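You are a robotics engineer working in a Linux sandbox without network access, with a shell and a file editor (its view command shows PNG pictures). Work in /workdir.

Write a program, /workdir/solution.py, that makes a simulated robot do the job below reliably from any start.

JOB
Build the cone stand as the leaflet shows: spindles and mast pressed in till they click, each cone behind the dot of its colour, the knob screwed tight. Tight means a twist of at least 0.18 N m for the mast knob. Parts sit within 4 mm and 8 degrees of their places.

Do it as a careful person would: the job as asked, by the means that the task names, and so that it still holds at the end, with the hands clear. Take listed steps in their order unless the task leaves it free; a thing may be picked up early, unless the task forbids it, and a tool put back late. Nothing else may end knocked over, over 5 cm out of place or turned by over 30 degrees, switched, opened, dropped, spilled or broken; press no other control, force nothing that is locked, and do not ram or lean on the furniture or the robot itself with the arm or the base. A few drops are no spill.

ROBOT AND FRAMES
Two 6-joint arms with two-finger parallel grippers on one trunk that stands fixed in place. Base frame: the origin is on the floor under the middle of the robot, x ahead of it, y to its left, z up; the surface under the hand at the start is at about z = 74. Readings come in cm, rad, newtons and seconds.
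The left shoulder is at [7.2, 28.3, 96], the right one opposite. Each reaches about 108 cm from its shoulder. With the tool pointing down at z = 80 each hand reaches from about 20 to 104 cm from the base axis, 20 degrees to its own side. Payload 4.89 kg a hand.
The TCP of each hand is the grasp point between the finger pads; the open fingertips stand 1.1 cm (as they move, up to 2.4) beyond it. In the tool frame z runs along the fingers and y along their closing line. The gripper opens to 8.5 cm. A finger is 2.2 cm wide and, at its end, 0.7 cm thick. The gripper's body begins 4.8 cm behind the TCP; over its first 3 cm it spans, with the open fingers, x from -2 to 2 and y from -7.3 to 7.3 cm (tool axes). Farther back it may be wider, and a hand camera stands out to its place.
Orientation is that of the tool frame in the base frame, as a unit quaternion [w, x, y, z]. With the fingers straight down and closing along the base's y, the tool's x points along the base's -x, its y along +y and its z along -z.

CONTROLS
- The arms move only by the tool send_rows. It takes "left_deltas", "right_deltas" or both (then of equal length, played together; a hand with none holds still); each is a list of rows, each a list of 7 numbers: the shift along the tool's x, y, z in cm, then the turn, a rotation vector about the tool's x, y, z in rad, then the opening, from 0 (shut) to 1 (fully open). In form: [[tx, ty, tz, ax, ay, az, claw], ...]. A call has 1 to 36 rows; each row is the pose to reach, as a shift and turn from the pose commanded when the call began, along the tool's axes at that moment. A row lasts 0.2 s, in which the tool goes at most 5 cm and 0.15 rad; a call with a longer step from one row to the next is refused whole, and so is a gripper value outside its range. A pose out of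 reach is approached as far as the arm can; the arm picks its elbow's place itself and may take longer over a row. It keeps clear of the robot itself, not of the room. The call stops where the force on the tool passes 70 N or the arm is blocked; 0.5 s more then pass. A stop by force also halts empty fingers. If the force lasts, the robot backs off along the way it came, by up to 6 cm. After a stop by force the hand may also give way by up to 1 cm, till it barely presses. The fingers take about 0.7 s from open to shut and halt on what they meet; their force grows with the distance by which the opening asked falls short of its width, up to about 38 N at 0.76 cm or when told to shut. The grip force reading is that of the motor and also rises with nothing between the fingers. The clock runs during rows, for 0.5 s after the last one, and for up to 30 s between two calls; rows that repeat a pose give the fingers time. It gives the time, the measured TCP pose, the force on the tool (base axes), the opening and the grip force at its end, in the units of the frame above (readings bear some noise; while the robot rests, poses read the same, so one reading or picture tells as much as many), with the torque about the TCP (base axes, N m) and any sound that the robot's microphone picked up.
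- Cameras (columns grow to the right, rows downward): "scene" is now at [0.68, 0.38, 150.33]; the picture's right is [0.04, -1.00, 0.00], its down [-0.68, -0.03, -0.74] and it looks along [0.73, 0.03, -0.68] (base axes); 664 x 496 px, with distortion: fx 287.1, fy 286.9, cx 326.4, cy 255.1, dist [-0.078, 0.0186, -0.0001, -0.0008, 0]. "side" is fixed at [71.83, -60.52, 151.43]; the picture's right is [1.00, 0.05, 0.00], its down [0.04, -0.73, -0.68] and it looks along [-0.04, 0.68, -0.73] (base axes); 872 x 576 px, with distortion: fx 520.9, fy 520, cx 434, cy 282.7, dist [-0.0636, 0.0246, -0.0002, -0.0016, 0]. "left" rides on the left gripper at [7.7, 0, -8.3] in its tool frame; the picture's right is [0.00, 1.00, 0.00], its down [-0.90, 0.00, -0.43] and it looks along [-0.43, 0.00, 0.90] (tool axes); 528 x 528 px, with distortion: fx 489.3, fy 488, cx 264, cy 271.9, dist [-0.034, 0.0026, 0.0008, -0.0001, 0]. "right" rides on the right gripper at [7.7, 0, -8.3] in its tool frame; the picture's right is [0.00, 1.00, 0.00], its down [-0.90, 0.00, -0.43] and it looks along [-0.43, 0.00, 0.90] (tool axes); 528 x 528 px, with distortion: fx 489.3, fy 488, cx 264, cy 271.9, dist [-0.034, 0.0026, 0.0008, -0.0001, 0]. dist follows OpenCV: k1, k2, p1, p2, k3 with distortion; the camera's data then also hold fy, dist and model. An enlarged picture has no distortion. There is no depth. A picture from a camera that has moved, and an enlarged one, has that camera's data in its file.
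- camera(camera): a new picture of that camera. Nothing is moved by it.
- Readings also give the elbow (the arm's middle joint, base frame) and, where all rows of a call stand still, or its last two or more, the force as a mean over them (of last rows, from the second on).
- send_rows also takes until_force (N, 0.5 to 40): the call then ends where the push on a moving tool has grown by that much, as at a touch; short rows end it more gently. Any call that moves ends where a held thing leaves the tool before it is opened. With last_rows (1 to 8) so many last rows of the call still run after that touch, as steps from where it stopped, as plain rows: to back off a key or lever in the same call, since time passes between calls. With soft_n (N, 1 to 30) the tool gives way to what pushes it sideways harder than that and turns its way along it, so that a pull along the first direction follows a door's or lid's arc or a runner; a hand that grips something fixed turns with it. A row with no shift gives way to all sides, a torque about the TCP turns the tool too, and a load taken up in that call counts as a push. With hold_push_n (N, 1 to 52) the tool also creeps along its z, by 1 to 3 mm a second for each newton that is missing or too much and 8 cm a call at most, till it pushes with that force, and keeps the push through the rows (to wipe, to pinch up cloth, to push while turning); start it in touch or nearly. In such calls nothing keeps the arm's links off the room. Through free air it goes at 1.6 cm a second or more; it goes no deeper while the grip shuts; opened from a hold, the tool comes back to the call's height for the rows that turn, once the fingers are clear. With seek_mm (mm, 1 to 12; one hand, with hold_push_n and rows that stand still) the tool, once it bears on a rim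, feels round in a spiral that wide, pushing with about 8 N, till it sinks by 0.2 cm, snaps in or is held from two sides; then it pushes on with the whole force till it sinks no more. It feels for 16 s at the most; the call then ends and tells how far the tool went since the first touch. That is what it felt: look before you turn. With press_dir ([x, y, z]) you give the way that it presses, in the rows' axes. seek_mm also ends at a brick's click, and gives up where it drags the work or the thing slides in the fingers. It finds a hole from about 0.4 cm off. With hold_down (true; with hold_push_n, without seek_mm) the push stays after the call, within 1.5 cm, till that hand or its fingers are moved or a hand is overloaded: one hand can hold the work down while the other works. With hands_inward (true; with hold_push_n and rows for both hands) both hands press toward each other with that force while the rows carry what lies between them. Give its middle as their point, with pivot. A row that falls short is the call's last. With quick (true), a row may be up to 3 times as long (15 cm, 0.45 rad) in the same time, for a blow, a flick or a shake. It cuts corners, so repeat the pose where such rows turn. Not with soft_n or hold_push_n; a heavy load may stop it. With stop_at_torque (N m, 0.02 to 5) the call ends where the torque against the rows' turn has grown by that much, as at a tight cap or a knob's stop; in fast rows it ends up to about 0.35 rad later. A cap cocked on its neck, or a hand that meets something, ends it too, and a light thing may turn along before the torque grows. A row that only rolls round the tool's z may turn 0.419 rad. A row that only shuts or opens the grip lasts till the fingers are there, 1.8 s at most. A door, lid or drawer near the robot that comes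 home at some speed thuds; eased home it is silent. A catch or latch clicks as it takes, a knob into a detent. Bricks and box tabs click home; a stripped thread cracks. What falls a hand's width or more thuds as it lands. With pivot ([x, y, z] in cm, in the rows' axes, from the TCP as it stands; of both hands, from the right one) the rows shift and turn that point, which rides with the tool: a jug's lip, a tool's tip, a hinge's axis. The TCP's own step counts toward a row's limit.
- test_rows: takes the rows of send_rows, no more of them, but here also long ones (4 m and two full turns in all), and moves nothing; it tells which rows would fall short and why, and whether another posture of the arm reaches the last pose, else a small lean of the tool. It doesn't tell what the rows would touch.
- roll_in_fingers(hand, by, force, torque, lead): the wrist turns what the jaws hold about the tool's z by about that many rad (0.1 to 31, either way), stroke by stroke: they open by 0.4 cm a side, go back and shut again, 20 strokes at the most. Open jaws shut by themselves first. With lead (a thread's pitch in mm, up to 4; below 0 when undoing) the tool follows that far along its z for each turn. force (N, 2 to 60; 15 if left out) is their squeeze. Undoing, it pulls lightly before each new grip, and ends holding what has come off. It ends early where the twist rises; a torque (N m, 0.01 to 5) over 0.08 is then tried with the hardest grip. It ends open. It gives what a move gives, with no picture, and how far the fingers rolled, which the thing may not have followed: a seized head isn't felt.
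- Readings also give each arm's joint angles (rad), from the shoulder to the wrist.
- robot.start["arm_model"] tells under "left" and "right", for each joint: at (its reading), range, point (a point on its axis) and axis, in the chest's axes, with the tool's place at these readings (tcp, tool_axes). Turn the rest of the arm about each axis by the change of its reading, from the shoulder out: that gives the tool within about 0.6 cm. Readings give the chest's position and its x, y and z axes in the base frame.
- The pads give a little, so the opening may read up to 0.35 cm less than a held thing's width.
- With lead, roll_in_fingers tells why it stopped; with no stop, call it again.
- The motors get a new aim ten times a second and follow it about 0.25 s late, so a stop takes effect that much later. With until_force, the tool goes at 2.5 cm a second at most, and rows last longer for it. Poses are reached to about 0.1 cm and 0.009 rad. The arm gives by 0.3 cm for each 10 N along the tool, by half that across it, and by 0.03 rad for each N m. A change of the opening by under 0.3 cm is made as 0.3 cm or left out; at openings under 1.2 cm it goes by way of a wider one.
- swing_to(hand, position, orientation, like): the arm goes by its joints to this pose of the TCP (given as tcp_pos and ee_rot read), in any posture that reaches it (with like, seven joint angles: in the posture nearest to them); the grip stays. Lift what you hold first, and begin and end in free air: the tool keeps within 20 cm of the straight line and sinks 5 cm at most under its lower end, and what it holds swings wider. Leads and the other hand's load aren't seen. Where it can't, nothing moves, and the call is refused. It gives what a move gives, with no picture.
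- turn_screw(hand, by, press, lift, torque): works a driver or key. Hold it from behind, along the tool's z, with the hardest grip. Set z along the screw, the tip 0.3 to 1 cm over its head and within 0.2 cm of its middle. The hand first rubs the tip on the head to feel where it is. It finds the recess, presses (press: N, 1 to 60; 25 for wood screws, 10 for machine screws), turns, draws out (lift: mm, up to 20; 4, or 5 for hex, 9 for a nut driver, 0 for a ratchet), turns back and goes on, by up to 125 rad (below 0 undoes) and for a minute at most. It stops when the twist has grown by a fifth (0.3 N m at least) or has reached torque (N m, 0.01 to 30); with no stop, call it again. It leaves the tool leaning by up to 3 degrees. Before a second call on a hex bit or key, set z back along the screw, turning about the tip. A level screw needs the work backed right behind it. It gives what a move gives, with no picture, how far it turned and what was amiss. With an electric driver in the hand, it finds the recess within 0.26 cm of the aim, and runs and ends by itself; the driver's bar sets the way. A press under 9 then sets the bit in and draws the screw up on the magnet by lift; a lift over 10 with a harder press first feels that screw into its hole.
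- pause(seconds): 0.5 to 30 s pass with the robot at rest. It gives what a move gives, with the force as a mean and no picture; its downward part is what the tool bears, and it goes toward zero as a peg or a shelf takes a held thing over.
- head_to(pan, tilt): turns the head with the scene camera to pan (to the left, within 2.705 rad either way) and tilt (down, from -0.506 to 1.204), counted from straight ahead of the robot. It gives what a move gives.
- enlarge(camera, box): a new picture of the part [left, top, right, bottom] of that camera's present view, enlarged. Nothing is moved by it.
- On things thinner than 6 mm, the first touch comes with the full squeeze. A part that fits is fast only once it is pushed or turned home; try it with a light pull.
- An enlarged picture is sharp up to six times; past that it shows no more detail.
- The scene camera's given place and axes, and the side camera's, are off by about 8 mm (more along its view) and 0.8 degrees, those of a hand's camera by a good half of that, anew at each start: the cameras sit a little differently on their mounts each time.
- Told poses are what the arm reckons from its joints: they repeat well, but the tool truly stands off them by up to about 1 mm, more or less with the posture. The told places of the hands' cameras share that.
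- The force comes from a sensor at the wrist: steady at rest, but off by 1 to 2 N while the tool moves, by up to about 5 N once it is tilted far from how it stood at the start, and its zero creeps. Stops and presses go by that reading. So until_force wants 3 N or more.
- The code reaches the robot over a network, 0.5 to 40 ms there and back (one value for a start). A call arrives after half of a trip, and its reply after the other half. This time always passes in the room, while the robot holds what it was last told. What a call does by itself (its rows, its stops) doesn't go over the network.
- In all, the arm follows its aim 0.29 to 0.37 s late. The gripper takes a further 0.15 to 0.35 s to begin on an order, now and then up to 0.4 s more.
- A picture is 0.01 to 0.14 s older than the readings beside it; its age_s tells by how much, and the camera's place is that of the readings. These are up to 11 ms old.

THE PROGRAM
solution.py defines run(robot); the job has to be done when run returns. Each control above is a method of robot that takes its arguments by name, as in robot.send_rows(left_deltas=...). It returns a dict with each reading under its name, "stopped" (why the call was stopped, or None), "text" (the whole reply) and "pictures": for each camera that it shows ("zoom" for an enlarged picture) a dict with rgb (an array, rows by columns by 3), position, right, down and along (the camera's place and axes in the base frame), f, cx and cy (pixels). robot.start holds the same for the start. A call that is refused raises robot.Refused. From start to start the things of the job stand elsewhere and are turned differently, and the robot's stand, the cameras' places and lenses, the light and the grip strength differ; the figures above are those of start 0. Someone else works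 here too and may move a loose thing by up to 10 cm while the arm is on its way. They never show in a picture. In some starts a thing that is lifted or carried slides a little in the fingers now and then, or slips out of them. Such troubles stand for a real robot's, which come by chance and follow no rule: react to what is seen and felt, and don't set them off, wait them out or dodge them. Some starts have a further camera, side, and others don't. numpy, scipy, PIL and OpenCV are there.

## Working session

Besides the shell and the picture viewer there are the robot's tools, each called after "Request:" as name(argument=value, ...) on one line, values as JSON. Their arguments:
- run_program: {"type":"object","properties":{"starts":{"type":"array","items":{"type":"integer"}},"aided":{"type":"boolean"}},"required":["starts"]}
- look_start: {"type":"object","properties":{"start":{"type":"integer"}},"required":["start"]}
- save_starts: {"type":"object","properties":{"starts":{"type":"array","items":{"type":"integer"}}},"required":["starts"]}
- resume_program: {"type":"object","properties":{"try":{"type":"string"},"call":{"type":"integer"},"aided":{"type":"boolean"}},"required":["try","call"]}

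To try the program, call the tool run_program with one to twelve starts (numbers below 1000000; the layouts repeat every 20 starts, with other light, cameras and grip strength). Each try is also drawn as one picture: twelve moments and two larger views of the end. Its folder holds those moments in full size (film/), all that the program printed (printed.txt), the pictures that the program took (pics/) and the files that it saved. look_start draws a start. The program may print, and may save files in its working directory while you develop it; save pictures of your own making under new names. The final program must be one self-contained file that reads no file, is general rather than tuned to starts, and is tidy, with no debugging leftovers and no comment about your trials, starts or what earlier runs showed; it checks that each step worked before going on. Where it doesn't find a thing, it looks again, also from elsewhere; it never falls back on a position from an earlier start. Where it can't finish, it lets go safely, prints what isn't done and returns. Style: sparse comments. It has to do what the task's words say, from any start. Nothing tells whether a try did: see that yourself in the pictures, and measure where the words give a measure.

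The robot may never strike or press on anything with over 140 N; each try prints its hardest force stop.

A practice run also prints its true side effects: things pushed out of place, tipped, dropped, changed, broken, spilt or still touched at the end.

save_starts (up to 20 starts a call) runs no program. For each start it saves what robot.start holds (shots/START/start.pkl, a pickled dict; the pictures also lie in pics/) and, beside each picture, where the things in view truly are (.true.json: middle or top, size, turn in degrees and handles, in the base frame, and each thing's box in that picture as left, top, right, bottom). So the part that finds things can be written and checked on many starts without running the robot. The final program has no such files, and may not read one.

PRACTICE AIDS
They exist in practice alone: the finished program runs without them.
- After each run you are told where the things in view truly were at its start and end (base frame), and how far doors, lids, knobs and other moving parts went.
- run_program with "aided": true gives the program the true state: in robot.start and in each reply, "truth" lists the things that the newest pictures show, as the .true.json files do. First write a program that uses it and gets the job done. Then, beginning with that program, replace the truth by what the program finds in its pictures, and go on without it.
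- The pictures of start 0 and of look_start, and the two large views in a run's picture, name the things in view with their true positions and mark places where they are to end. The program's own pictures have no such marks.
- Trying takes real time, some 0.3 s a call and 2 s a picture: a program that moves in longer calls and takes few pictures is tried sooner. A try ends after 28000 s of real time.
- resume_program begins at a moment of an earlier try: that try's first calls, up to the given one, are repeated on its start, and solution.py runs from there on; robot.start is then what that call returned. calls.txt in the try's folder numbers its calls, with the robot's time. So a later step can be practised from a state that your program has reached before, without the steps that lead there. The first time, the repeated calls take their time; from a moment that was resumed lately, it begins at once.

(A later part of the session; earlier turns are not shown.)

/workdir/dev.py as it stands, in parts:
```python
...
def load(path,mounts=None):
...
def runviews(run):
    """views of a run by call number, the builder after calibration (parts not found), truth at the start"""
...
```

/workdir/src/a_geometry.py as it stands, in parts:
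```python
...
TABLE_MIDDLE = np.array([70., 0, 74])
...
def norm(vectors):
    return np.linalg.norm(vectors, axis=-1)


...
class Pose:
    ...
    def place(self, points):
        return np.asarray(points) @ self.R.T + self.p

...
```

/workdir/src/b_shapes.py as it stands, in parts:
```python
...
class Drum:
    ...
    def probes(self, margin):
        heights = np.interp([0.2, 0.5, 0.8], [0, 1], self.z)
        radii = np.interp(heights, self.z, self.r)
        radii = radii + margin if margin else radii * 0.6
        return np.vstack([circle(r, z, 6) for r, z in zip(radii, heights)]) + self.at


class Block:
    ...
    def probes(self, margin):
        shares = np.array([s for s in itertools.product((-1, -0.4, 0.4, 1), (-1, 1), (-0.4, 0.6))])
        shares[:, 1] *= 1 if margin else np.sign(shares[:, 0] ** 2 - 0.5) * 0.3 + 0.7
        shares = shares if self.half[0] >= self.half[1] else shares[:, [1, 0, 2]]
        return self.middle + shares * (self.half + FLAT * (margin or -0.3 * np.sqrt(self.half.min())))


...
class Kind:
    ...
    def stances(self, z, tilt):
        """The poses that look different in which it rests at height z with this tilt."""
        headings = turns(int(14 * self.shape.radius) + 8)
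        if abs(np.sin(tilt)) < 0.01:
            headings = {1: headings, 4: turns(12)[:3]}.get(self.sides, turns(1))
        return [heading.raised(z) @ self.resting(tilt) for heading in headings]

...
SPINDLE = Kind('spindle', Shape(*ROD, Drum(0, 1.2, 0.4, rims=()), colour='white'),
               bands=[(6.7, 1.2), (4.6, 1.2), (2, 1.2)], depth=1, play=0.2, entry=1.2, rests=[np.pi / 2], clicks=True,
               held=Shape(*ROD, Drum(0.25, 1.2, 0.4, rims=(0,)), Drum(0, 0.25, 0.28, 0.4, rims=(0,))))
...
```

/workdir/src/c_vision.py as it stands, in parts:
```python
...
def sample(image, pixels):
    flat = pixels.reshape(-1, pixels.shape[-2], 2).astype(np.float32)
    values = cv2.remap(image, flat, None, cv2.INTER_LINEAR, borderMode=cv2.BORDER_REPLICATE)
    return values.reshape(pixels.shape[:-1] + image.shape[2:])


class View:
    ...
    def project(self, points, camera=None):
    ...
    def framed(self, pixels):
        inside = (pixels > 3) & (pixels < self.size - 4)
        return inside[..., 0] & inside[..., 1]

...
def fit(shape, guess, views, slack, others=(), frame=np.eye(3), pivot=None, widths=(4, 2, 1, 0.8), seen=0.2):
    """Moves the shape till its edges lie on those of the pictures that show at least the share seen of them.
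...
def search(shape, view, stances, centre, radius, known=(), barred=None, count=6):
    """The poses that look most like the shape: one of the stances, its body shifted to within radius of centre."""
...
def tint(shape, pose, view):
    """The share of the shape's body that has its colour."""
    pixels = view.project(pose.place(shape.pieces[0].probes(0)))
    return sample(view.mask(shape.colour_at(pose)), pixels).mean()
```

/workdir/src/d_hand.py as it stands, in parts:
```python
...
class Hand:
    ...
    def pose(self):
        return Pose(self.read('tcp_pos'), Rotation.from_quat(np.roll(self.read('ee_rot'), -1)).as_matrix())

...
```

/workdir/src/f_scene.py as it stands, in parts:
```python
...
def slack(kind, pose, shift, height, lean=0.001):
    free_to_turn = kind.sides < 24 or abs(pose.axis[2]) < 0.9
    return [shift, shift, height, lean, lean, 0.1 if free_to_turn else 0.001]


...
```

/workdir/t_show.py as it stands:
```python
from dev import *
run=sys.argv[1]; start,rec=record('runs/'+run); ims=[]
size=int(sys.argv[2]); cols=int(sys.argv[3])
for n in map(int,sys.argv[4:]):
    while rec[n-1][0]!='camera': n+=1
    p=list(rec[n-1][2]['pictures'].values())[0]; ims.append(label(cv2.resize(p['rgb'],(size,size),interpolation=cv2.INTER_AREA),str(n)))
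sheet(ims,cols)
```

Request:
run_program(starts=[44,46,47,49,50,56], aided=true)

```text
start 44: the program ran to its end; ended at 693 s after 386 calls; force stops 0; side effects: none; picture: runs/026_start44/film.png
truly, at the start (base frame, cm): cone stand base middle [70.8, -2.0, 76.8], turned -79.0 degrees; felt pad middle [65.5, 16.5, 76.8], turned -90.0 degrees; cone holder middle [57.2, 12.5, 75.5], turned 90.0 degrees; felt pad middle [74.0, 16.5, 76.8], turned -90.0 degrees; cone holder middle [74.0, 24.5, 77.2], turned -90.0 degrees; felt pad middle [82.5, 16.5, 76.8], turned -90.0 degrees; cone holder middle [89.4, 31.8, 75.5], turned -70.0 degrees; embroidery cone middle [70.3, -21.1, 79.0], turned -87.0 degrees; embroidery cone middle [79.0, -20.6, 79.0], turned -87.0 degrees; embroidery cone middle [61.5, -21.6, 79.0], turned -87.0 degrees; thread guide middle [71.1, -36.8, 75.9], turned 3.0 degrees; spindle middle [65.5, 30.3, 78.6], turned -90.0 degrees; spindle middle [74.0, 30.3, 78.6], turned -90.0 degrees; spindle middle [82.5, 30.3, 78.6], turned -90.0 degrees; square mast middle [80.6, -27.8, 83.8], turned -87.0 degrees; mast knob middle [61.8, -30.9, 75.6], turned -87.0 degrees
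truly, at the end (base frame, cm): cone stand base middle [70.8, -2.0, 76.8], turned -79.0 degrees; felt pad middle [68.0, 5.0, 75.9], turned -109.0 degrees; cone holder middle [68.0, 5.1, 77.7], turned 40.0 degrees; felt pad middle [69.4, -2.3, 75.9], turned -34.0 degrees; cone holder middle [69.4, -2.3, 77.7], turned -109.0 degrees; felt pad middle [70.9, -9.6, 75.9], turned 177.0 degrees; cone holder middle [70.8, -9.6, 77.7], turned -119.0 degrees; embroidery cone middle [68.1, 5.1, 80.4], turned -31.0 degrees; embroidery cone middle [69.4, -2.2, 80.4], turned 29.0 degrees; embroidery cone middle [70.9, -9.7, 80.4], turned -136.0 degrees; thread guide middle [72.2, -1.7, 91.7], turned -80.0 degrees; spindle middle [68.1, 5.1, 78.5], turned -109.0 degrees; spindle middle [69.4, -2.3, 78.5], turned -109.0 degrees; spindle middle [70.8, -9.6, 78.5], turned -124.0 degrees; square mast middle [74.6, -1.3, 84.7], turned -79.0 degrees; mast knob middle [74.6, -1.3, 93.6], turned 62.0 degrees
256 advance the left hand was stopped: stopped in row 5 (left hand): the held thing left the tool; the commanded pose is now the measured one
257 check_hold the felt pad is no longer held

start 46: the program ran to its end; ended at 652 s after 368 calls; force stops 0; side effects: none; picture: runs/026_start46/film.png
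truly, at the start (base frame, cm): cone stand base middle [77.9, -3.8, 76.8], turned -89.0 degrees; felt pad middle [71.5, 15.2, 76.8], turned -91.0 degrees; cone holder middle [89.1, 6.7, 75.5], turned 123.0 degrees; felt pad middle [80.0, 15.1, 76.8], turned -91.0 degrees; cone holder middle [80.1, 23.1, 77.2], turned -91.0 degrees; felt pad middle [88.5, 15.0, 76.8], turned -91.0 degrees; cone holder middle [60.7, 18.0, 75.5], turned 25.0 degrees; embroidery cone middle [77.2, -23.6, 79.0], turned -87.0 degrees; embroidery cone middle [86.0, -23.2, 79.0], turned -87.0 degrees; embroidery cone middle [68.4, -24.0, 79.0], turned -87.0 degrees; thread guide middle [77.9, -39.3, 75.9], turned 3.0 degrees; spindle middle [71.6, 29.0, 78.6], turned -91.0 degrees; spindle middle [80.1, 28.9, 78.6], turned -91.0 degrees; spindle middle [88.6, 28.8, 78.6], turned -91.0 degrees; square mast middle [87.5, -30.5, 83.8], turned -87.0 degrees; mast knob middle [68.6, -33.3, 75.6], turned -87.0 degrees
truly, at the end (base frame, cm): cone stand base middle [77.9, -3.8, 76.8], turned -89.0 degrees; felt pad middle [76.5, -3.9, 75.9], turned -104.0 degrees; cone holder middle [76.4, 3.6, 77.7], turned 144.0 degrees; felt pad middle [76.4, 3.6, 75.9], turned -118.0 degrees; cone holder middle [76.6, -11.4, 77.7], turned -149.0 degrees; felt pad middle [76.6, -11.4, 75.9], turned -149.0 degrees; cone holder middle [76.5, -3.9, 77.7], turned 11.0 degrees; embroidery cone middle [76.5, 3.7, 80.4], turned -41.0 degrees; embroidery cone middle [76.5, -3.8, 80.4], turned 3.0 degrees; embroidery cone middle [76.6, -11.3, 80.4], turned -26.0 degrees; thread guide middle [79.3, -3.8, 91.7], turned -90.0 degrees; spindle middle [76.5, -3.9, 78.5], turned -119.0 degrees; spindle middle [76.4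, 3.6, 78.5], turned -104.0 degrees; spindle middle [76.6, -11.4, 78.5], turned -120.0 degrees; square mast middle [81.7, -3.8, 84.7], turned -89.0 degrees; mast knob middle [81.7, -3.8, 93.6], turned 52.0 degrees

start 47: the program ran to its end; ended at 749 s after 391 calls; force stops 0; side effects: none; picture: runs/026_start47/film.png
truly, at the start (base frame, cm): cone stand base middle [69.8, -2.7, 76.8], turned -78.0 degrees; felt pad middle [58.3, 16.9, 76.8], turned -92.0 degrees; cone holder middle [64.2, 37.8, 75.5], turned 90.0 degrees; felt pad middle [66.8, 16.6, 76.8], turned -92.0 degrees; cone holder middle [67.0, 24.6, 77.2], turned -92.0 degrees; felt pad middle [75.3, 16.3, 76.8], turned -92.0 degrees; cone holder middle [50.3, 19.6, 75.5], turned 48.0 degrees; embroidery cone middle [69.9, -21.8, 79.0], turned -92.0 degrees; embroidery cone middle [78.7, -22.1, 79.0], turned -92.0 degrees; embroidery cone middle [61.1, -21.6, 79.0], turned -92.0 degrees; thread guide middle [69.5, -37.5, 75.9], turned -2.0 degrees; spindle middle [58.7, 30.6, 78.6], turned -92.0 degrees; spindle middle [67.2, 30.4, 78.6], turned -92.0 degrees; spindle middle [75.7, 30.1, 78.6], turned -92.0 degrees; square mast middle [79.7, -29.4, 83.8], turned -92.0 degrees; mast knob middle [60.7, -30.9, 75.6], turned -92.0 degrees
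truly, at the end (base frame, cm): cone stand base middle [69.8, -2.7, 76.8], turned -78.0 degrees; felt pad middle [70.0, -10.4, 75.9], turned -138.0 degrees; cone holder middle [70.0, -10.3, 77.7], turned -16.0 degrees; felt pad middle [67.0, 4.3, 75.9], turned -124.0 degrees; cone holder middle [66.9, 4.3, 77.7], turned -125.0 degrees; felt pad middle [68.5, -3.0, 75.9], turned -34.0 degrees; cone holder middle [68.5, -3.0, 77.7], turned 31.0 degrees; embroidery cone middle [67.0, 4.4, 80.4], turned -50.0 degrees; embroidery cone middle [68.4, -3.0, 80.4], turned 25.0 degrees; embroidery cone middle [70.0, -10.2, 80.4], turned -20.0 degrees; thread guide middle [71.2, -2.4, 91.7], turned -80.0 degrees; spindle middle [70.0, -10.3, 78.5], turned -125.0 degrees; spindle middle [66.9, 4.3, 78.5], turned -110.0 degrees; spindle middle [68.5, -3.0, 78.5], turned -125.0 degrees; square mast middle [73.6, -2.0, 84.7], turned -78.0 degrees; mast knob middle [73.6, -2.0, 93.6], turned 58.0 degrees

start 49: the program ran to its end; ended at 702 s after 390 calls; force stops 0; side effects: none; picture: runs/026_start49/film.png
truly, at the start (base frame, cm): cone stand base middle [70.3, 3.7, 76.8], turned -96.0 degrees; felt pad middle [60.5, 21.5, 76.8], turned -90.0 degrees; cone holder middle [61.6, 41.4, 75.5], turned 15.0 degrees; felt pad middle [69.0, 21.5, 76.8], turned -90.0 degrees; cone holder middle [69.0, 29.5, 77.2], turned -90.0 degrees; felt pad middle [77.5, 21.5, 76.8], turned -90.0 degrees; cone holder middle [50.7, 22.9, 75.5], turned -140.0 degrees; embroidery cone middle [67.1, -17.3, 79.0], turned -84.0 degrees; embroidery cone middle [75.8, -16.5, 79.0], turned -84.0 degrees; embroidery cone middle [58.3, -18.2, 79.0], turned -84.0 degrees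; thread guide middle [68.6, -33.0, 75.9], turned 6.0 degrees; spindle middle [60.5, 35.3, 78.6], turned -90.0 degrees; spindle middle [69.0, 35.3, 78.6], turned -90.0 degrees; spindle middle [77.5, 35.3, 78.6], turned -90.0 degrees; square mast middle [77.7, -23.6, 83.8], turned -84.0 degrees; mast knob middle [59.0, -27.5, 75.6], turned -84.0 degrees
truly, at the end (base frame, cm): cone stand base middle [70.3, 3.7, 76.8], turned -96.0 degrees; felt pad middle [69.0, 3.8, 75.9], turned -126.0 degrees; cone holder middle [68.1, -3.7, 77.7], turned -112.0 degrees; felt pad middle [69.8, 11.2, 75.9], turned -156.0 degrees; cone holder middle [69.8, 11.2, 77.7], turned -156.0 degrees; felt pad middle [68.1, -3.6, 75.9], turned -171.0 degrees; cone holder middle [68.9, 3.8, 77.7], turned -162.0 degrees; embroidery cone middle [69.9, 11.2, 80.4], turned -61.0 degrees; embroidery cone middle [68.9, 3.9, 80.4], turned -1.0 degrees; embroidery cone middle [68.2, -3.6, 80.4], turned -46.0 degrees; thread guide middle [71.8, 3.5, 91.7], turned -98.0 degrees; spindle middle [68.1, -3.6, 78.5], turned -112.0 degrees; spindle middle [69.8, 11.3, 78.5], turned 174.0 degrees; spindle middle [68.9, 3.8, 78.5], turned -111.0 degrees; square mast middle [74.1, 3.2, 84.7], turned -96.0 degrees; mast knob middle [74.1, 3.2, 93.6], turned 62.0 degrees
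94 advance the left hand was stopped: stopped in row 6 (left hand): the held thing left the tool; the commanded pose is now the measured one
95 check_hold the spindle is no longer held

start 50: the program ran to its end; ended at 731 s after 400 calls; force stops 0; side effects: none; picture: runs/026_start50/film.png
truly, at the start (base frame, cm): cone stand base middle [64.0, 0.2, 76.8], turned -109.0 degrees; felt pad middle [55.5, 21.5, 76.8], turned -90.0 degrees; cone holder middle [50.1, 40.7, 75.5], turned 82.0 degrees; felt pad middle [64.0, 21.5, 76.8], turned -90.0 degrees; cone holder middle [64.0, 29.5, 77.2], turned -90.0 degrees; felt pad middle [72.5, 21.5, 76.8], turned -90.0 degrees; cone holder middle [76.6, 43.1, 75.5], turned 84.0 degrees; embroidery cone middle [62.1, -18.4, 79.0], turned -90.0 degrees; embroidery cone middle [70.9, -18.4, 79.0], turned -90.0 degrees; embroidery cone middle [53.3, -18.3, 79.0], turned -90.0 degrees; thread guide middle [62.1, -34.1, 75.9], turned 0.0 degrees; spindle middle [55.5, 35.3, 78.6], turned -90.0 degrees; spindle middle [64.0, 35.3, 78.6], turned -90.0 degrees; spindle middle [72.5, 35.3, 78.6], turned -90.0 degrees; square mast middle [72.1, -25.7, 83.8], turned -90.0 degrees; mast knob middle [53.1, -27.6, 75.6], turned -90.0 degrees
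truly, at the end (base frame, cm): cone stand base middle [64.0, 0.2, 76.8], turned -109.0 degrees; felt pad middle [62.7, 0.6, 75.9], turned -122.0 degrees; cone holder middle [62.7, 0.6, 77.7], turned 94.0 degrees; felt pad middle [65.1, 7.8, 75.9], turned -169.0 degrees; cone holder middle [65.1, 7.8, 77.7], turned -63.0 degrees; felt pad middle [60.3, -6.4, 75.9], turned 178.0 degrees; cone holder middle [60.3, -6.5, 77.7], turned -40.0 degrees; embroidery cone middle [65.2, 7.9, 80.4], turned -36.0 degrees; embroidery cone middle [62.7, 0.7, 80.4], turned -18.0 degrees; embroidery cone middle [60.4, -6.4, 80.4], turned -48.0 degrees; thread guide middle [65.4, -0.2, 91.7], turned -109.0 degrees; spindle middle [62.7, 0.7, 78.5], turned -123.0 degrees; spindle middle [65.1, 7.8, 78.5], turned -108.0 degrees; spindle middle [60.3, -6.4, 78.5], turned -149.0 degrees; square mast middle [67.6, -1.0, 84.7], turned -108.0 degrees; mast knob middle [67.6, -1.0, 93.6], turned 46.0 degrees
427 examine the red cone is not where it was

start 56: the program ran to its end; ended at 925 s after 472 calls; force stops 0; side effects: none; picture: runs/026_start56/film.png
truly, at the start (base frame, cm): cone stand base middle [65.4, 0.4, 76.8], turned -81.0 degrees; felt pad middle [54.9, 20.8, 76.8], turned -96.0 degrees; cone holder middle [81.3, 29.2, 75.3], turned -116.0 degrees; felt pad middle [63.4, 20.0, 76.8], turned -96.0 degrees; cone holder middle [64.2, 27.9, 77.2], turned -96.0 degrees; felt pad middle [71.9, 19.1, 76.8], turned -96.0 degrees; cone holder middle [61.2, 40.5, 75.3], turned 154.0 degrees; embroidery cone middle [61.1, -18.9, 79.0], turned -91.0 degrees; embroidery cone middle [69.9, -19.1, 79.0], turned -91.0 degrees; embroidery cone middle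 [52.3, -18.7, 79.0], turned -91.0 degrees; thread guide middle [60.8, -34.6, 75.9], turned -1.0 degrees; spindle middle [56.3, 34.6, 78.6], turned -96.0 degrees; spindle middle [64.8, 33.7, 78.6], turned -96.0 degrees; spindle middle [73.2, 32.9, 78.6], turned -96.0 degrees; square mast middle [70.9, -26.4, 83.8], turned -91.0 degrees; mast knob middle [51.9, -28.0, 75.6], turned -91.0 degrees
truly, at the end (base frame, cm): cone stand base middle [65.4, 0.4, 76.8], turned -81.0 degrees; felt pad middle [65.1, -7.3, 75.9], turned -144.0 degrees; cone holder middle [63.9, 0.1, 77.7], turned 32.0 degrees; felt pad middle [62.8, 7.6, 75.9], turned -115.0 degrees; cone holder middle [62.8, 7.5, 77.7], turned -132.0 degrees; felt pad middle [64.0, 0.1, 75.9], turned -99.0 degrees; cone holder middle [65.2, -7.3, 77.7], turned 137.0 degrees; embroidery cone middle [62.8, 7.5, 80.4], turned -52.0 degrees; embroidery cone middle [63.9, 0.2, 80.4], turned 12.0 degrees; embroidery cone middle [65.1, -7.3, 80.4], turned -37.0 degrees; thread guide middle [66.8, 0.6, 91.7], turned -81.0 degrees; spindle middle [65.2, -7.3, 78.5], turned -174.0 degrees; spindle middle [62.8, 7.5, 78.5], turned -124.0 degrees; spindle middle [64.0, 0.1, 78.5], turned -116.0 degrees; square mast middle [69.1, 1.0, 84.7], turned -81.0 degrees; mast knob middle [69.1, 1.0, 93.6], turned 58.0 degrees
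556 advance the right hand was stopped: stopped in row 5 (right hand): the held thing left the tool; the commanded pose is now the measured one
558 check_hold the cone holder is no longer held
641 advance the right hand was stopped: stopped in row 6 (right hand): the held thing left the tool; the commanded pose is now the measured one
642 check_hold the yellow cone is no longer held
```

```bash
cd /workdir; cp -r src src_v4; ./chk runs/026_*; for s in 44 47 49 50 56; do echo == $s; ./lg 026_start$s '!!|hunt|find |move_aside|push_home|sits False|insert False|insert True try[1-9]|set_down|recover' 190 | awk '$1>41'; done
```

```text
== runs/026_start44: 386 693.4 real 1100 cpu 29 rss 346
144 255.5 !! advance Trouble the left hand was stopped: stopped in row 5 (left hand): the held thing left the tool; the commanded pose is now the meas
146 256.8 !! check_hold Trouble the felt pad is no longer held
15
382 685.1 tighten (np.float64(5.199999999999999), np.float64(0.24)) (0.1s)
== runs/026_start46: 368 652.0 real 1060 cpu 26 rss 323
15
364 643.6 tighten (np.float64(5.209999999999999), np.float64(0.2475)) (0.1s)
== runs/026_start47: 391 749.0 real 1143 cpu 85 rss 352
15
387 741.0 tighten (np.float64(5.098), np.float64(0.255)) (0.1s)
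== runs/026_start49: 390 702.0 real 1103 cpu 27 rss 346
 48  93.9 !! advance Trouble the left hand was stopped: stopped in row 6 (left hand): the held thing left the tool; the commanded pose is now the meas
 50  95.1 !! check_hold Trouble the spindle is no longer held
15
377 679.7 tighten (np.float64(5.422), np.float64(0.16499999999999998)) (0.1s)
385 691.8 tighten (np.float64(0.36799999999999994), np.float64(0.245)) (0.0s)
== runs/026_start50: 400 731.1 real 1152 cpu 48 rss 347
228 426.8 !! examine Trouble the red cone is not where it was
15
396 723.9 tighten (np.float64(5.14), np.float64(0.25)) (0.1s)
== runs/026_start56: 472 925.2 real 1395 cpu 52 rss 353
265 556.3 !! advance Trouble the right hand was stopped: stopped in row 5 (right hand): the held thing left the tool; the commanded pose is now the me
267 557.6 !! check_hold Trouble the cone holder is no longer held
316 640.9 !! advance Trouble the right hand was stopped: stopped in row 6 (right hand): the held thing left the tool; the commanded pose is now the me
318 642.1 !! check_hold Trouble the yellow cone is no longer held
15
468 917.1 tighten (np.float64(5.103999999999999), np.float64(0.25)) (0.1s)
== 44
144 255.5 !! advance Trouble the left hand was stopped: stopped in row 5 (left hand): the held thing left the tool; the commanded pose is now the measured one
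146 256.8 !! check_hold Trouble the felt pad is no longer held
148 260.2 recover ok
153 266.4 find ('felt pad', ['[82.38 16.26 76.41] ax[ 0. 0 1.] yaw0 ERR[-0.02 -0.04 -0.09] tilt0 yaw-90.0'])
153 266.4 hunt ok
== 47
 43 93.3 find ('spindle', ['[58.72 30.66 74.33] ax[ 0. 0 1.] yaw0 ERR[ 0.01 0.06 -0.17] tilt0 yaw-92.0', '[67.21 30.38 74.35] ax[ 0. 0 1.] yaw0 ERR[ 0. -0.02 -0.15] tilt0 yaw-92.0', 'None'])
 43 93.3 find ('spindle', ['[58.72 30.66 74.33] ax[ 0. 0 1.] yaw0 ERR[ 0.01 0.06 -0.17] tilt0 yaw-92.0', '[67.21 30.38 74.35] ax[ 0. 0 1.] yaw0 ERR[ 0. -0.02 -0.15] tilt0 yaw-92.0', 'None'])
 47 129.0 find ('spindle', ['[58.72 30.66 74.33] ax[ 0. 0 1.] yaw0 ERR[ 0.01 0.06 -0.17] tilt0 yaw-92.0', '[67.21 30.38 74.35] ax[ 0. 0 1.] yaw0 ERR[ 0. -0.02 -0.15] tilt0 yaw-92.0', 'None']
 51 138.6 find ('spindle', ['[58.72 30.66 74.33] ax[ 0. 0 1.] yaw0 ERR[ 0.01 0.06 -0.17] tilt0 yaw-92.0', '[67.21 30.38 74.35] ax[ 0. 0 1.] yaw0 ERR[ 0. -0.02 -0.15] tilt0 yaw-92.0', 'None']
 55 148.1 find ('spindle', ['[58.72 30.66 74.33] ax[ 0. 0 1.] yaw0 ERR[ 0.01 0.06 -0.17] tilt0 yaw-92.0', '[67.21 30.38 74.35] ax[ 0. 0 1.] yaw0 ERR[ 0. -0.02 -0.15] tilt0 yaw-92.0', 'None']
 59 158.0 find ('spindle', ['[58.72 30.66 74.33] ax[ 0. 0 1.] yaw0 ERR[ 0.01 0.06 -0.17] tilt0 yaw-92.0', '[67.21 30.38 74.35] ax[ 0. 0 1.] yaw0 ERR[ 0. -0.02 -0.15] tilt0 yaw-92.0', 'None']
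 63 166.5 find ('spindle', ['[58.72 30.66 74.33] ax[ 0. 0 1.] yaw0 ERR[ 0.01 0.06 -0.17] tilt0 yaw-92.0', '[67.21 30.38 74.35] ax[ 0. 0 1.] yaw0 ERR[ 0. -0.02 -0.15] tilt0 yaw-92.0', 'None']
 67 174.9 find ('spindle', ['[58.72 30.66 74.33] ax[ 0. 0 1.] yaw0 ERR[ 0.01 0.06 -0.17] tilt0 yaw-92.0', '[67.21 30.38 74.35] ax[ 0. 0 1.] yaw0 ERR[ 0. -0.02 -0.15] tilt0 yaw-92.0', 'None']
 72 184.0 find ('spindle', ['[58.72 30.66 74.33] ax[ 0. 0 1.] yaw0 ERR[ 0.01 0.06 -0.17] tilt0 yaw-92.0', '[67.21 30.38 74.35] ax[ 0. 0 1.] yaw0 ERR[ 0. -0.02 -0.15] tilt0 yaw-92.0', '[75.64
 72 184.0 hunt ok
== 49
 48 93.9 !! advance Trouble the left hand was stopped: stopped in row 6 (left hand): the held thing left the tool; the commanded pose is now the measured one
 50 95.1 !! check_hold Trouble the spindle is no longer held
 52 98.5 recover ok
 56 103.5 find ('spindle', ['[60.42 35.33 74.47] ax[ 0. 0 1.] yaw0 ERR[-0.09 0.03 -0.03] tilt0 yaw-90.0', '[77.38 35.28 74.53] ax[0. 0. 1.] yaw0 ERR[-0.13 -0.02 0.03] tilt0 yaw-90.0', '[68.9
 56 103.5 hunt ok
== 50
 80 163.5 sits False m[0.29] w[0.2] off[ 0.02 -0.01 0.03]
 88 183.9 push_home ok
228 426.8 !! examine Trouble the red cone is not where it was
230 430.4 recover ok
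235 437.1 find ('red cone', ['[ 66.13 -27.19 74.77] ax[ 0. 0 1.] yaw0 ERR[0.12 0.01 0.02] tilt0 yaw-92.0'])
235 437.1 hunt ok
== 56
109 264.1 push_home ok
204 426.6 set_down ok
204 426.6 move_aside True
221 464.6 set_down ok
221 464.6 move_aside True
255 533.6 set_down ok
255 533.6 move_aside True
265 556.3 !! advance Trouble the right hand was stopped: stopped in row 5 (right hand): the held thing left the tool; the commanded pose is now the measured one
267 557.6 !! check_hold Trouble the cone holder is no longer held
269 560.8 recover ok
274 568.5 find ('cone holder', ['[49.36 -3.63 74.07] ax[0. 0. 1.] yaw-0 ERR[-0.14 -0.03 0.12] tilt0 yaw100.0'])
274 568.5 hunt ok
316 640.9 !! advance Trouble the right hand was stopped: stopped in row 6 (right hand): the held thing left the tool; the commanded pose is now the measured one
318 642.1 !! check_hold Trouble the yellow cone is no longer held
320 645.9 recover ok
324 652.1 find ('yellow cone', ['[ 68.27 -17.37 74.85] ax[ 0. 0 1.] yaw0 ERR[-0.13 0.03 0.1 ] tilt0 yaw-102.0'])
324 652.1 hunt ok
392 773.7 move_aside False
397 782.0 find ('knob', ['[ 51.76 -28.06 74.9 ] ax[ 0. 0 1.] yaw0 ERR[-0.14 -0.06 0.1 ] tilt0 yaw-91.0'])
397 782.0 hunt ok
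```

```bash
cd /workdir; cat t_stock.py; ./lg 026_start47 'cam|find |hunt' 230 | awk '$1<=72' | cut -c1-330 | tail -42; ./lg 026_start56 'ways|plan|move_aside|make_room|examine knob|find ' 200 | awk '$1>=385 && $1<410'
```

```text
from dev import *
for run in sys.argv[1:]:
    b,V,T=runviews(run); t=time.time()
    b.scene.take_stock(b.views,b.close); sc=b.scene
    print(run,' | '.join('%s %s'%(kind.name[:6],' '.join('-' if p.pose is None else '%.1f'%min(norm((p.middle-tt['centre'])[:2]) for _,sh,po,tt in T if sh is kind.shape) for p in sc.parts if p.kind is kind)) for kind in KIT),len(sc.stands),'%.0fs'%(time.time()-t))
 38 64.4 find ('red cone', ['[ 69.91 -21.77 74.79] ax[0 0 1.] yaw-0 ERR[0. 0.02 0.04] tilt0 yaw-92.0'])
 38 64.4 find ('yellow cone', ['[ 78.72 -21.99 74.78] ax[ 0. 0 1.] yaw-0 ERR[0.02 0.11 0.03] tilt0 yaw-92.0'])
 38 64.4 find ('blue cone', ['[ 61.09 -21.56 74.77] ax[ 0. 0 1.] yaw-0 ERR[-0.02 0.04 0.02] tilt0 yaw-92.0'])
 38 64.4 find ('mast', ['[ 80.36 -29.33 73.96] ax[0 0 1.] yaw-1 ERR[ 0.66 0.07 -0.79] tilt0 yaw-92.0'])
 38 64.4 find ('felt pad', ['[66.67 16.61 76.48] ax[0. 0. 1.] yaw-0 ERR[-0.13 0.01 -0.02] tilt0 yaw-92.0', '[75.17 16.37 76.48] ax[0. 0. 1.] yaw-0 ERR[-0.13 0.07 -0.02] tilt0 yaw-92.0', '[58.17 16.84 76.5 ] ax[0. 0. 1.] yaw-0 ERR[
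 38 64.4 find ('spindle', ['[58.72 30.66 74.33] ax[ 0. 0 1.] yaw0 ERR[ 0.01 0.06 -0.17] tilt0 yaw-92.0', '[67.21 30.38 74.35] ax[ 0. 0 1.] yaw0 ERR[ 0. -0.02 -0.15] tilt0 yaw-92.0', 'None'])
 38 64.4 find ('cone holder', ['[66.92 24.57 75.75] ax[ 0. 0 1.] yaw0 ERR[-0.08 -0.03 0.1 ] tilt0 yaw-92.0', '[50.19 19.56 74.03] ax[0. 0. 1.] yaw0 ERR[-0.11 -0.04 0.08] tilt0 yaw48.0', '[64.08 37.78 73.97] ax[ 0. 0 1.] yaw0 ERR[-
 38 64.4 find ('thread guide', ['[ 69.55 -35.1 74.76] ax[0 0. 1.] yaw-91 ERR[-0.01 -0.04 -0.04] tilt0 yaw-2.0'])
 38 64.4 find ('knob', ['[ 60.6 -30.89 74.87] ax[ 0. 0 1.] yaw0 ERR[-0.1 0.01 0.07] tilt0 yaw-92.0'])
 43 93.3 find ('spindle', ['[58.72 30.66 74.33] ax[ 0. 0 1.] yaw0 ERR[ 0.01 0.06 -0.17] tilt0 yaw-92.0', '[67.21 30.38 74.35] ax[ 0. 0 1.] yaw0 ERR[ 0. -0.02 -0.15] tilt0 yaw-92.0', 'None'])
 43 93.3 find ('spindle', ['[58.72 30.66 74.33] ax[ 0. 0 1.] yaw0 ERR[ 0.01 0.06 -0.17] tilt0 yaw-92.0', '[67.21 30.38 74.35] ax[ 0. 0 1.] yaw0 ERR[ 0. -0.02 -0.15] tilt0 yaw-92.0', 'None'])
 47 129.0 find ('spindle', ['[58.72 30.66 74.33] ax[ 0. 0 1.] yaw0 ERR[ 0.01 0.06 -0.17] tilt0 yaw-92.0', '[67.21 30.38 74.35] ax[ 0. 0 1.] yaw0 ERR[ 0. -0.02 -0.15] tilt0 yaw-92.0', 'None'])
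 51 138.6 find ('spindle', ['[58.72 30.66 74.33] ax[ 0. 0 1.] yaw0 ERR[ 0.01 0.06 -0.17] tilt0 yaw-92.0', '[67.21 30.38 74.35] ax[ 0. 0 1.] yaw0 ERR[ 0. -0.02 -0.15] tilt0 yaw-92.0', 'None'])
 55 148.1 find ('spindle', ['[58.72 30.66 74.33] ax[ 0. 0 1.] yaw0 ERR[ 0.01 0.06 -0.17] tilt0 yaw-92.0', '[67.21 30.38 74.35] ax[ 0. 0 1.] yaw0 ERR[ 0. -0.02 -0.15] tilt0 yaw-92.0', 'None'])
 59 158.0 find ('spindle', ['[58.72 30.66 74.33] ax[ 0. 0 1.] yaw0 ERR[ 0.01 0.06 -0.17] tilt0 yaw-92.0', '[67.21 30.38 74.35] ax[ 0. 0 1.] yaw0 ERR[ 0. -0.02 -0.15] tilt0 yaw-92.0', 'None'])
 63 166.5 find ('spindle', ['[58.72 30.66 74.33] ax[ 0. 0 1.] yaw0 ERR[ 0.01 0.06 -0.17] tilt0 yaw-92.0', '[67.21 30.38 74.35] ax[ 0. 0 1.] yaw0 ERR[ 0. -0.02 -0.15] tilt0 yaw-92.0', 'None'])
 67 174.9 find ('spindle', ['[58.72 30.66 74.33] ax[ 0. 0 1.] yaw0 ERR[ 0.01 0.06 -0.17] tilt0 yaw-92.0', '[67.21 30.38 74.35] ax[ 0. 0 1.] yaw0 ERR[ 0. -0.02 -0.15] tilt0 yaw-92.0', 'None'])
 72 184.0 find ('spindle', ['[58.72 30.66 74.33] ax[ 0. 0 1.] yaw0 ERR[ 0.01 0.06 -0.17] tilt0 yaw-92.0', '[67.21 30.38 74.35] ax[ 0. 0 1.] yaw0 ERR[ 0. -0.02 -0.15] tilt0 yaw-92.0', '[75.64 30.12 74.48] ax[ 0. 0 1.] yaw0 ERR[-0.0
 72 184.0 hunt ok
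392 773.7 ways_to_take ('knob', 0, [])
392 773.7 move_aside False
392 773.7 make_room ok
397 782.0 find ('knob', ['[ 51.76 -28.06 74.9 ] ax[ 0. 0 1.] yaw0 ERR[-0.14 -0.06 0.1 ] tilt0 yaw-91.0'])
397 782.0 ways_to_take ('knob', 28, np.float64(0.5))
397 782.0 plan knob right z1.1 tilt0.00 w2.7/4.4 [ 51.76 -28.06 77.8 ] ax[0 0. -1.] yaw-180
399 784.9 examine knob [ 51.77 -28.08 74.78] ax[ 0. 0 1.] yaw0 m[0.5 0.5] w[0.47 0.47] tint1.00 ERR[-0.13 -0.08 -0.02] tilt0 yaw-91.0
401 789.1 examine knob [ 51.76 -28.08 74.83] ax[ 0. 0 1.] yaw0 m[0.47 0.47] w[0.44 0.44] tint1.00 ERR[-0.14 -0.08 0.03] tilt0 yaw-91.0
```

```bash
cd /workdir; python3 - <<'E'
import pickle,subprocess
start,rec=pickle.load(open('runs/026_start47/rec.pkl','rb'))[:2]
c=[i+1 for i,e in enumerate(rec) if e[0]=='camera'][:6]; print(c)
subprocess.run(['python3','t_show.py','026_start47','500','3',*map(str,c)])
E
```

```text
[5, 7, 10, 12, 14, 16]
```

View /workdir/v/a.png

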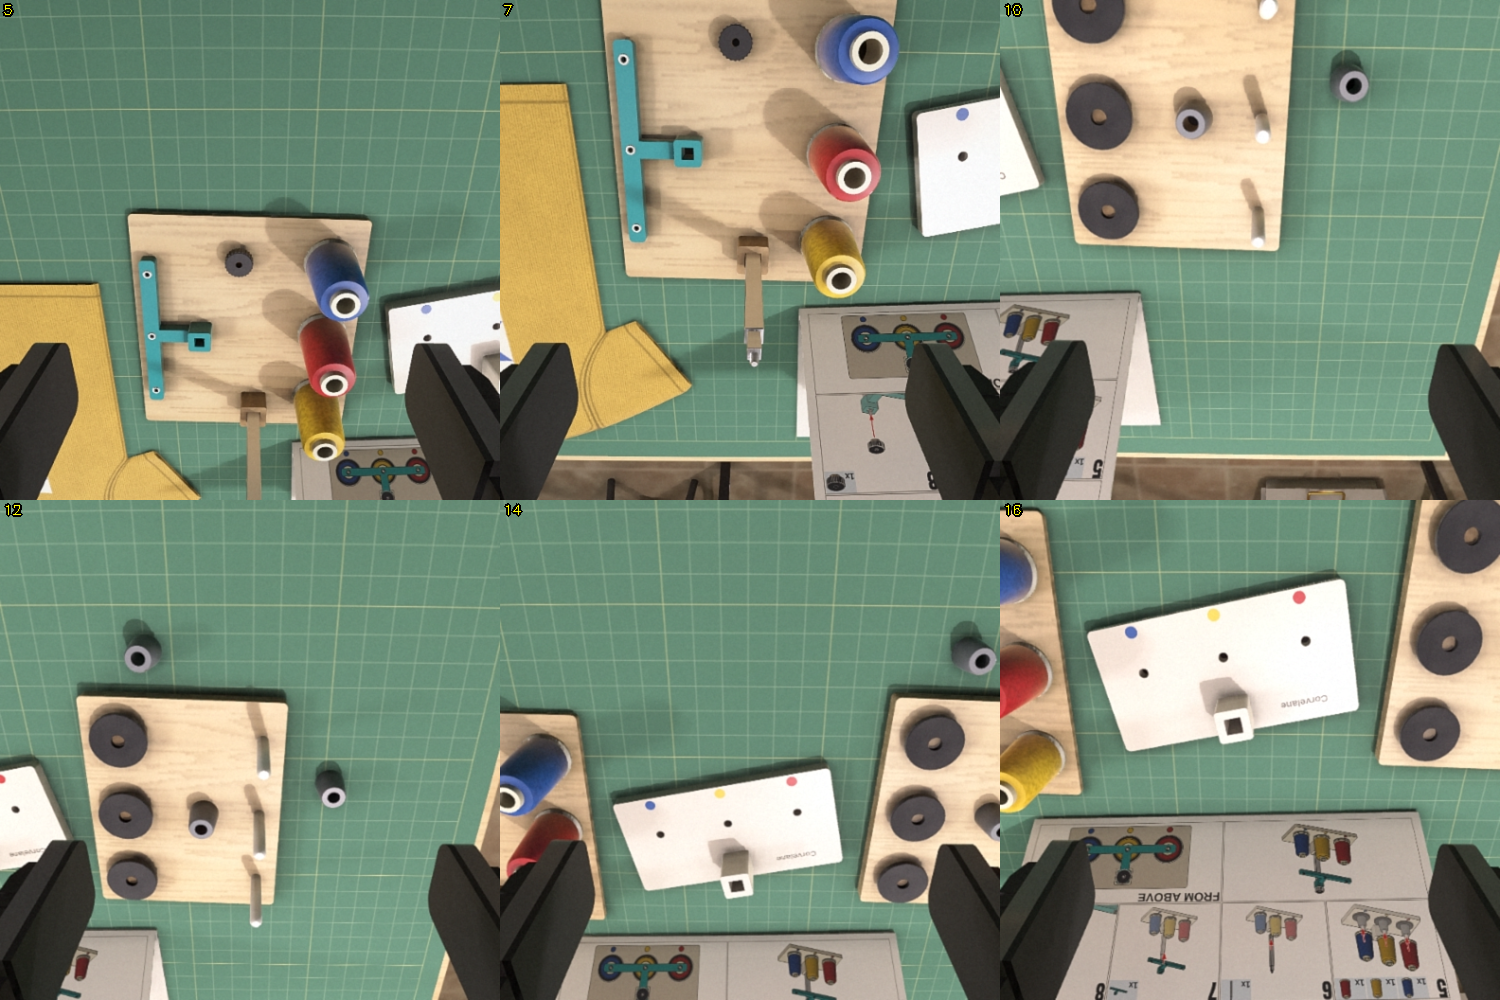

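```bash
cd /workdir; sed -n '80,100p' dev.py; cat > t_y.py <<'E'
from dev import *
run='runs/'+sys.argv[1]
b,V,T=runviews(run)
for k,sh,po,tt in T:
    if k!='spindle': continue
    print(po.p)
    for i in map(int,sys.argv[2:]):
        v=V[i]; px=v.project(po.place(sh.pieces[0].probes(0)))
        if not v.framed(px).all(): continue
        s=fit(sh,po,[v],slack(SPINDLE,po,.7,1),seen=.4)
        tn=(sample(v.tones,v.project(s.pose.place(sh.pieces[0].probes(0))))-v.hand.mat_tone)
        hits=search(sh,v,SPINDLE.stances(74.6,0),TABLE_MIDDLE,60)
        print('  ',i,'m%.2f w%.2f tint%.2f'%(s.match,s.worst,tint(sh,s.pose,v)),'tones',np.percentile(tn,[10,50,90],axis=0).T.round(2).tolist(),'hit',[round(norm(h.p-po.p),1) for h in hits])
E
python3 t_y.py 026_start47 10 12; grep ' cam ' runs/026_start47/log.txt | awk '$1>38 && $1<73' | tr '\n' ';'
```

```text
        if e[0]=='camera':
            c=e[1]['camera']; V[i+1]=(H[c],H[c].reply,e[2]['pictures'][c])
        else:
            side='left' if 'left_deltas' in e[1] or e[1].get('hand')=='left' else 'right'; H[side].reply=e[2]
    sv=[V[i] for i in V if i<=m['n']]; b.views,b.close=sv[:-10],sv[-10:]; b.scene.table=Table(sv,b.scene.base)
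    lay=int(run.split('start')[1].strip('/'))%20
    T={}
    for f in glob.glob(f'/workdir/shots/{lay}/pics/*.true.json'):
        j=json.load(open(f)); j=j['things'] if isinstance(j,dict) else j
        if len(j)>len(T): T=j
    return b,V,truths(T)
[58.7 30.6 74.5]
   12 m0.67 w0.57 tint0.54 tones [[0.29, 0.32, 0.37], [-0.04, 0.03, 0.08], [-0.2, -0.15, 0.08]] hit [np.float64(0.1), np.float64(8.4), np.float64(34.6), np.float64(33.6), np.float64(37.1), np.float64(17.8)]
[67.2 30.4 74.5]
   10 m0.42 w0.37 tint0.70 tones [[0.28, 0.35, 0.38], [-0.01, 0.05, 0.15], [-0.04, 0.17, 0.62]] hit [np.float64(0.2), np.float64(8.4), np.float64(47.4), np.float64(42.1), np.float64(40.4), np.float64(34.0)]
   12 m0.62 w0.56 tint0.14 tones [[0.34, 0.37, 0.4], [-0.04, -0.01, 0.03], [-0.19, -0.11, 0.12]] hit [np.float64(8.6), np.float64(0.2), np.float64(28.2), np.float64(25.7), np.float64(30.7), np.float64(9.3)]
[75.7 30.1 74.5]
   10 m0.63 w0.43 tint0.28 tones [[0.34, 0.38, 0.4], [-0.06, -0.0, 0.06], [-0.13, -0.04, 0.2]] hit [np.float64(8.4), np.float64(0.2), np.float64(39.9), np.float64(34.7), np.float64(32.8), np.float64(26.7)]
   12 m0.60 w0.55 tint0.33 tones [[0.34, 0.37, 0.4], [-0.04, 0.01, 0.05], [-0.1, -0.02, 0.15]] hit [np.float64(17.1), np.float64(8.6), np.float64(23.3), np.float64(18.2), np.float64(25.4), np.float64(0.8)]
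 41  90.5   cam right 16; 43  93.3   cam right 17; 45 126.2   cam right 18; 47 129.0   cam right 19; 49 135.8   cam right 20; 51 138.6   cam right 21; 53 145.2   cam right 22; 55 148.1   cam right 23; 57 155.1   cam right 24; 59 158.0   cam right 25; 61 163.7   cam right 26; 63 166.5   cam right 27; 65 172.0   cam right 28; 67 174.9   cam right 29; 70 181.1   cam left 30; 72 184.0   cam left 31;
```

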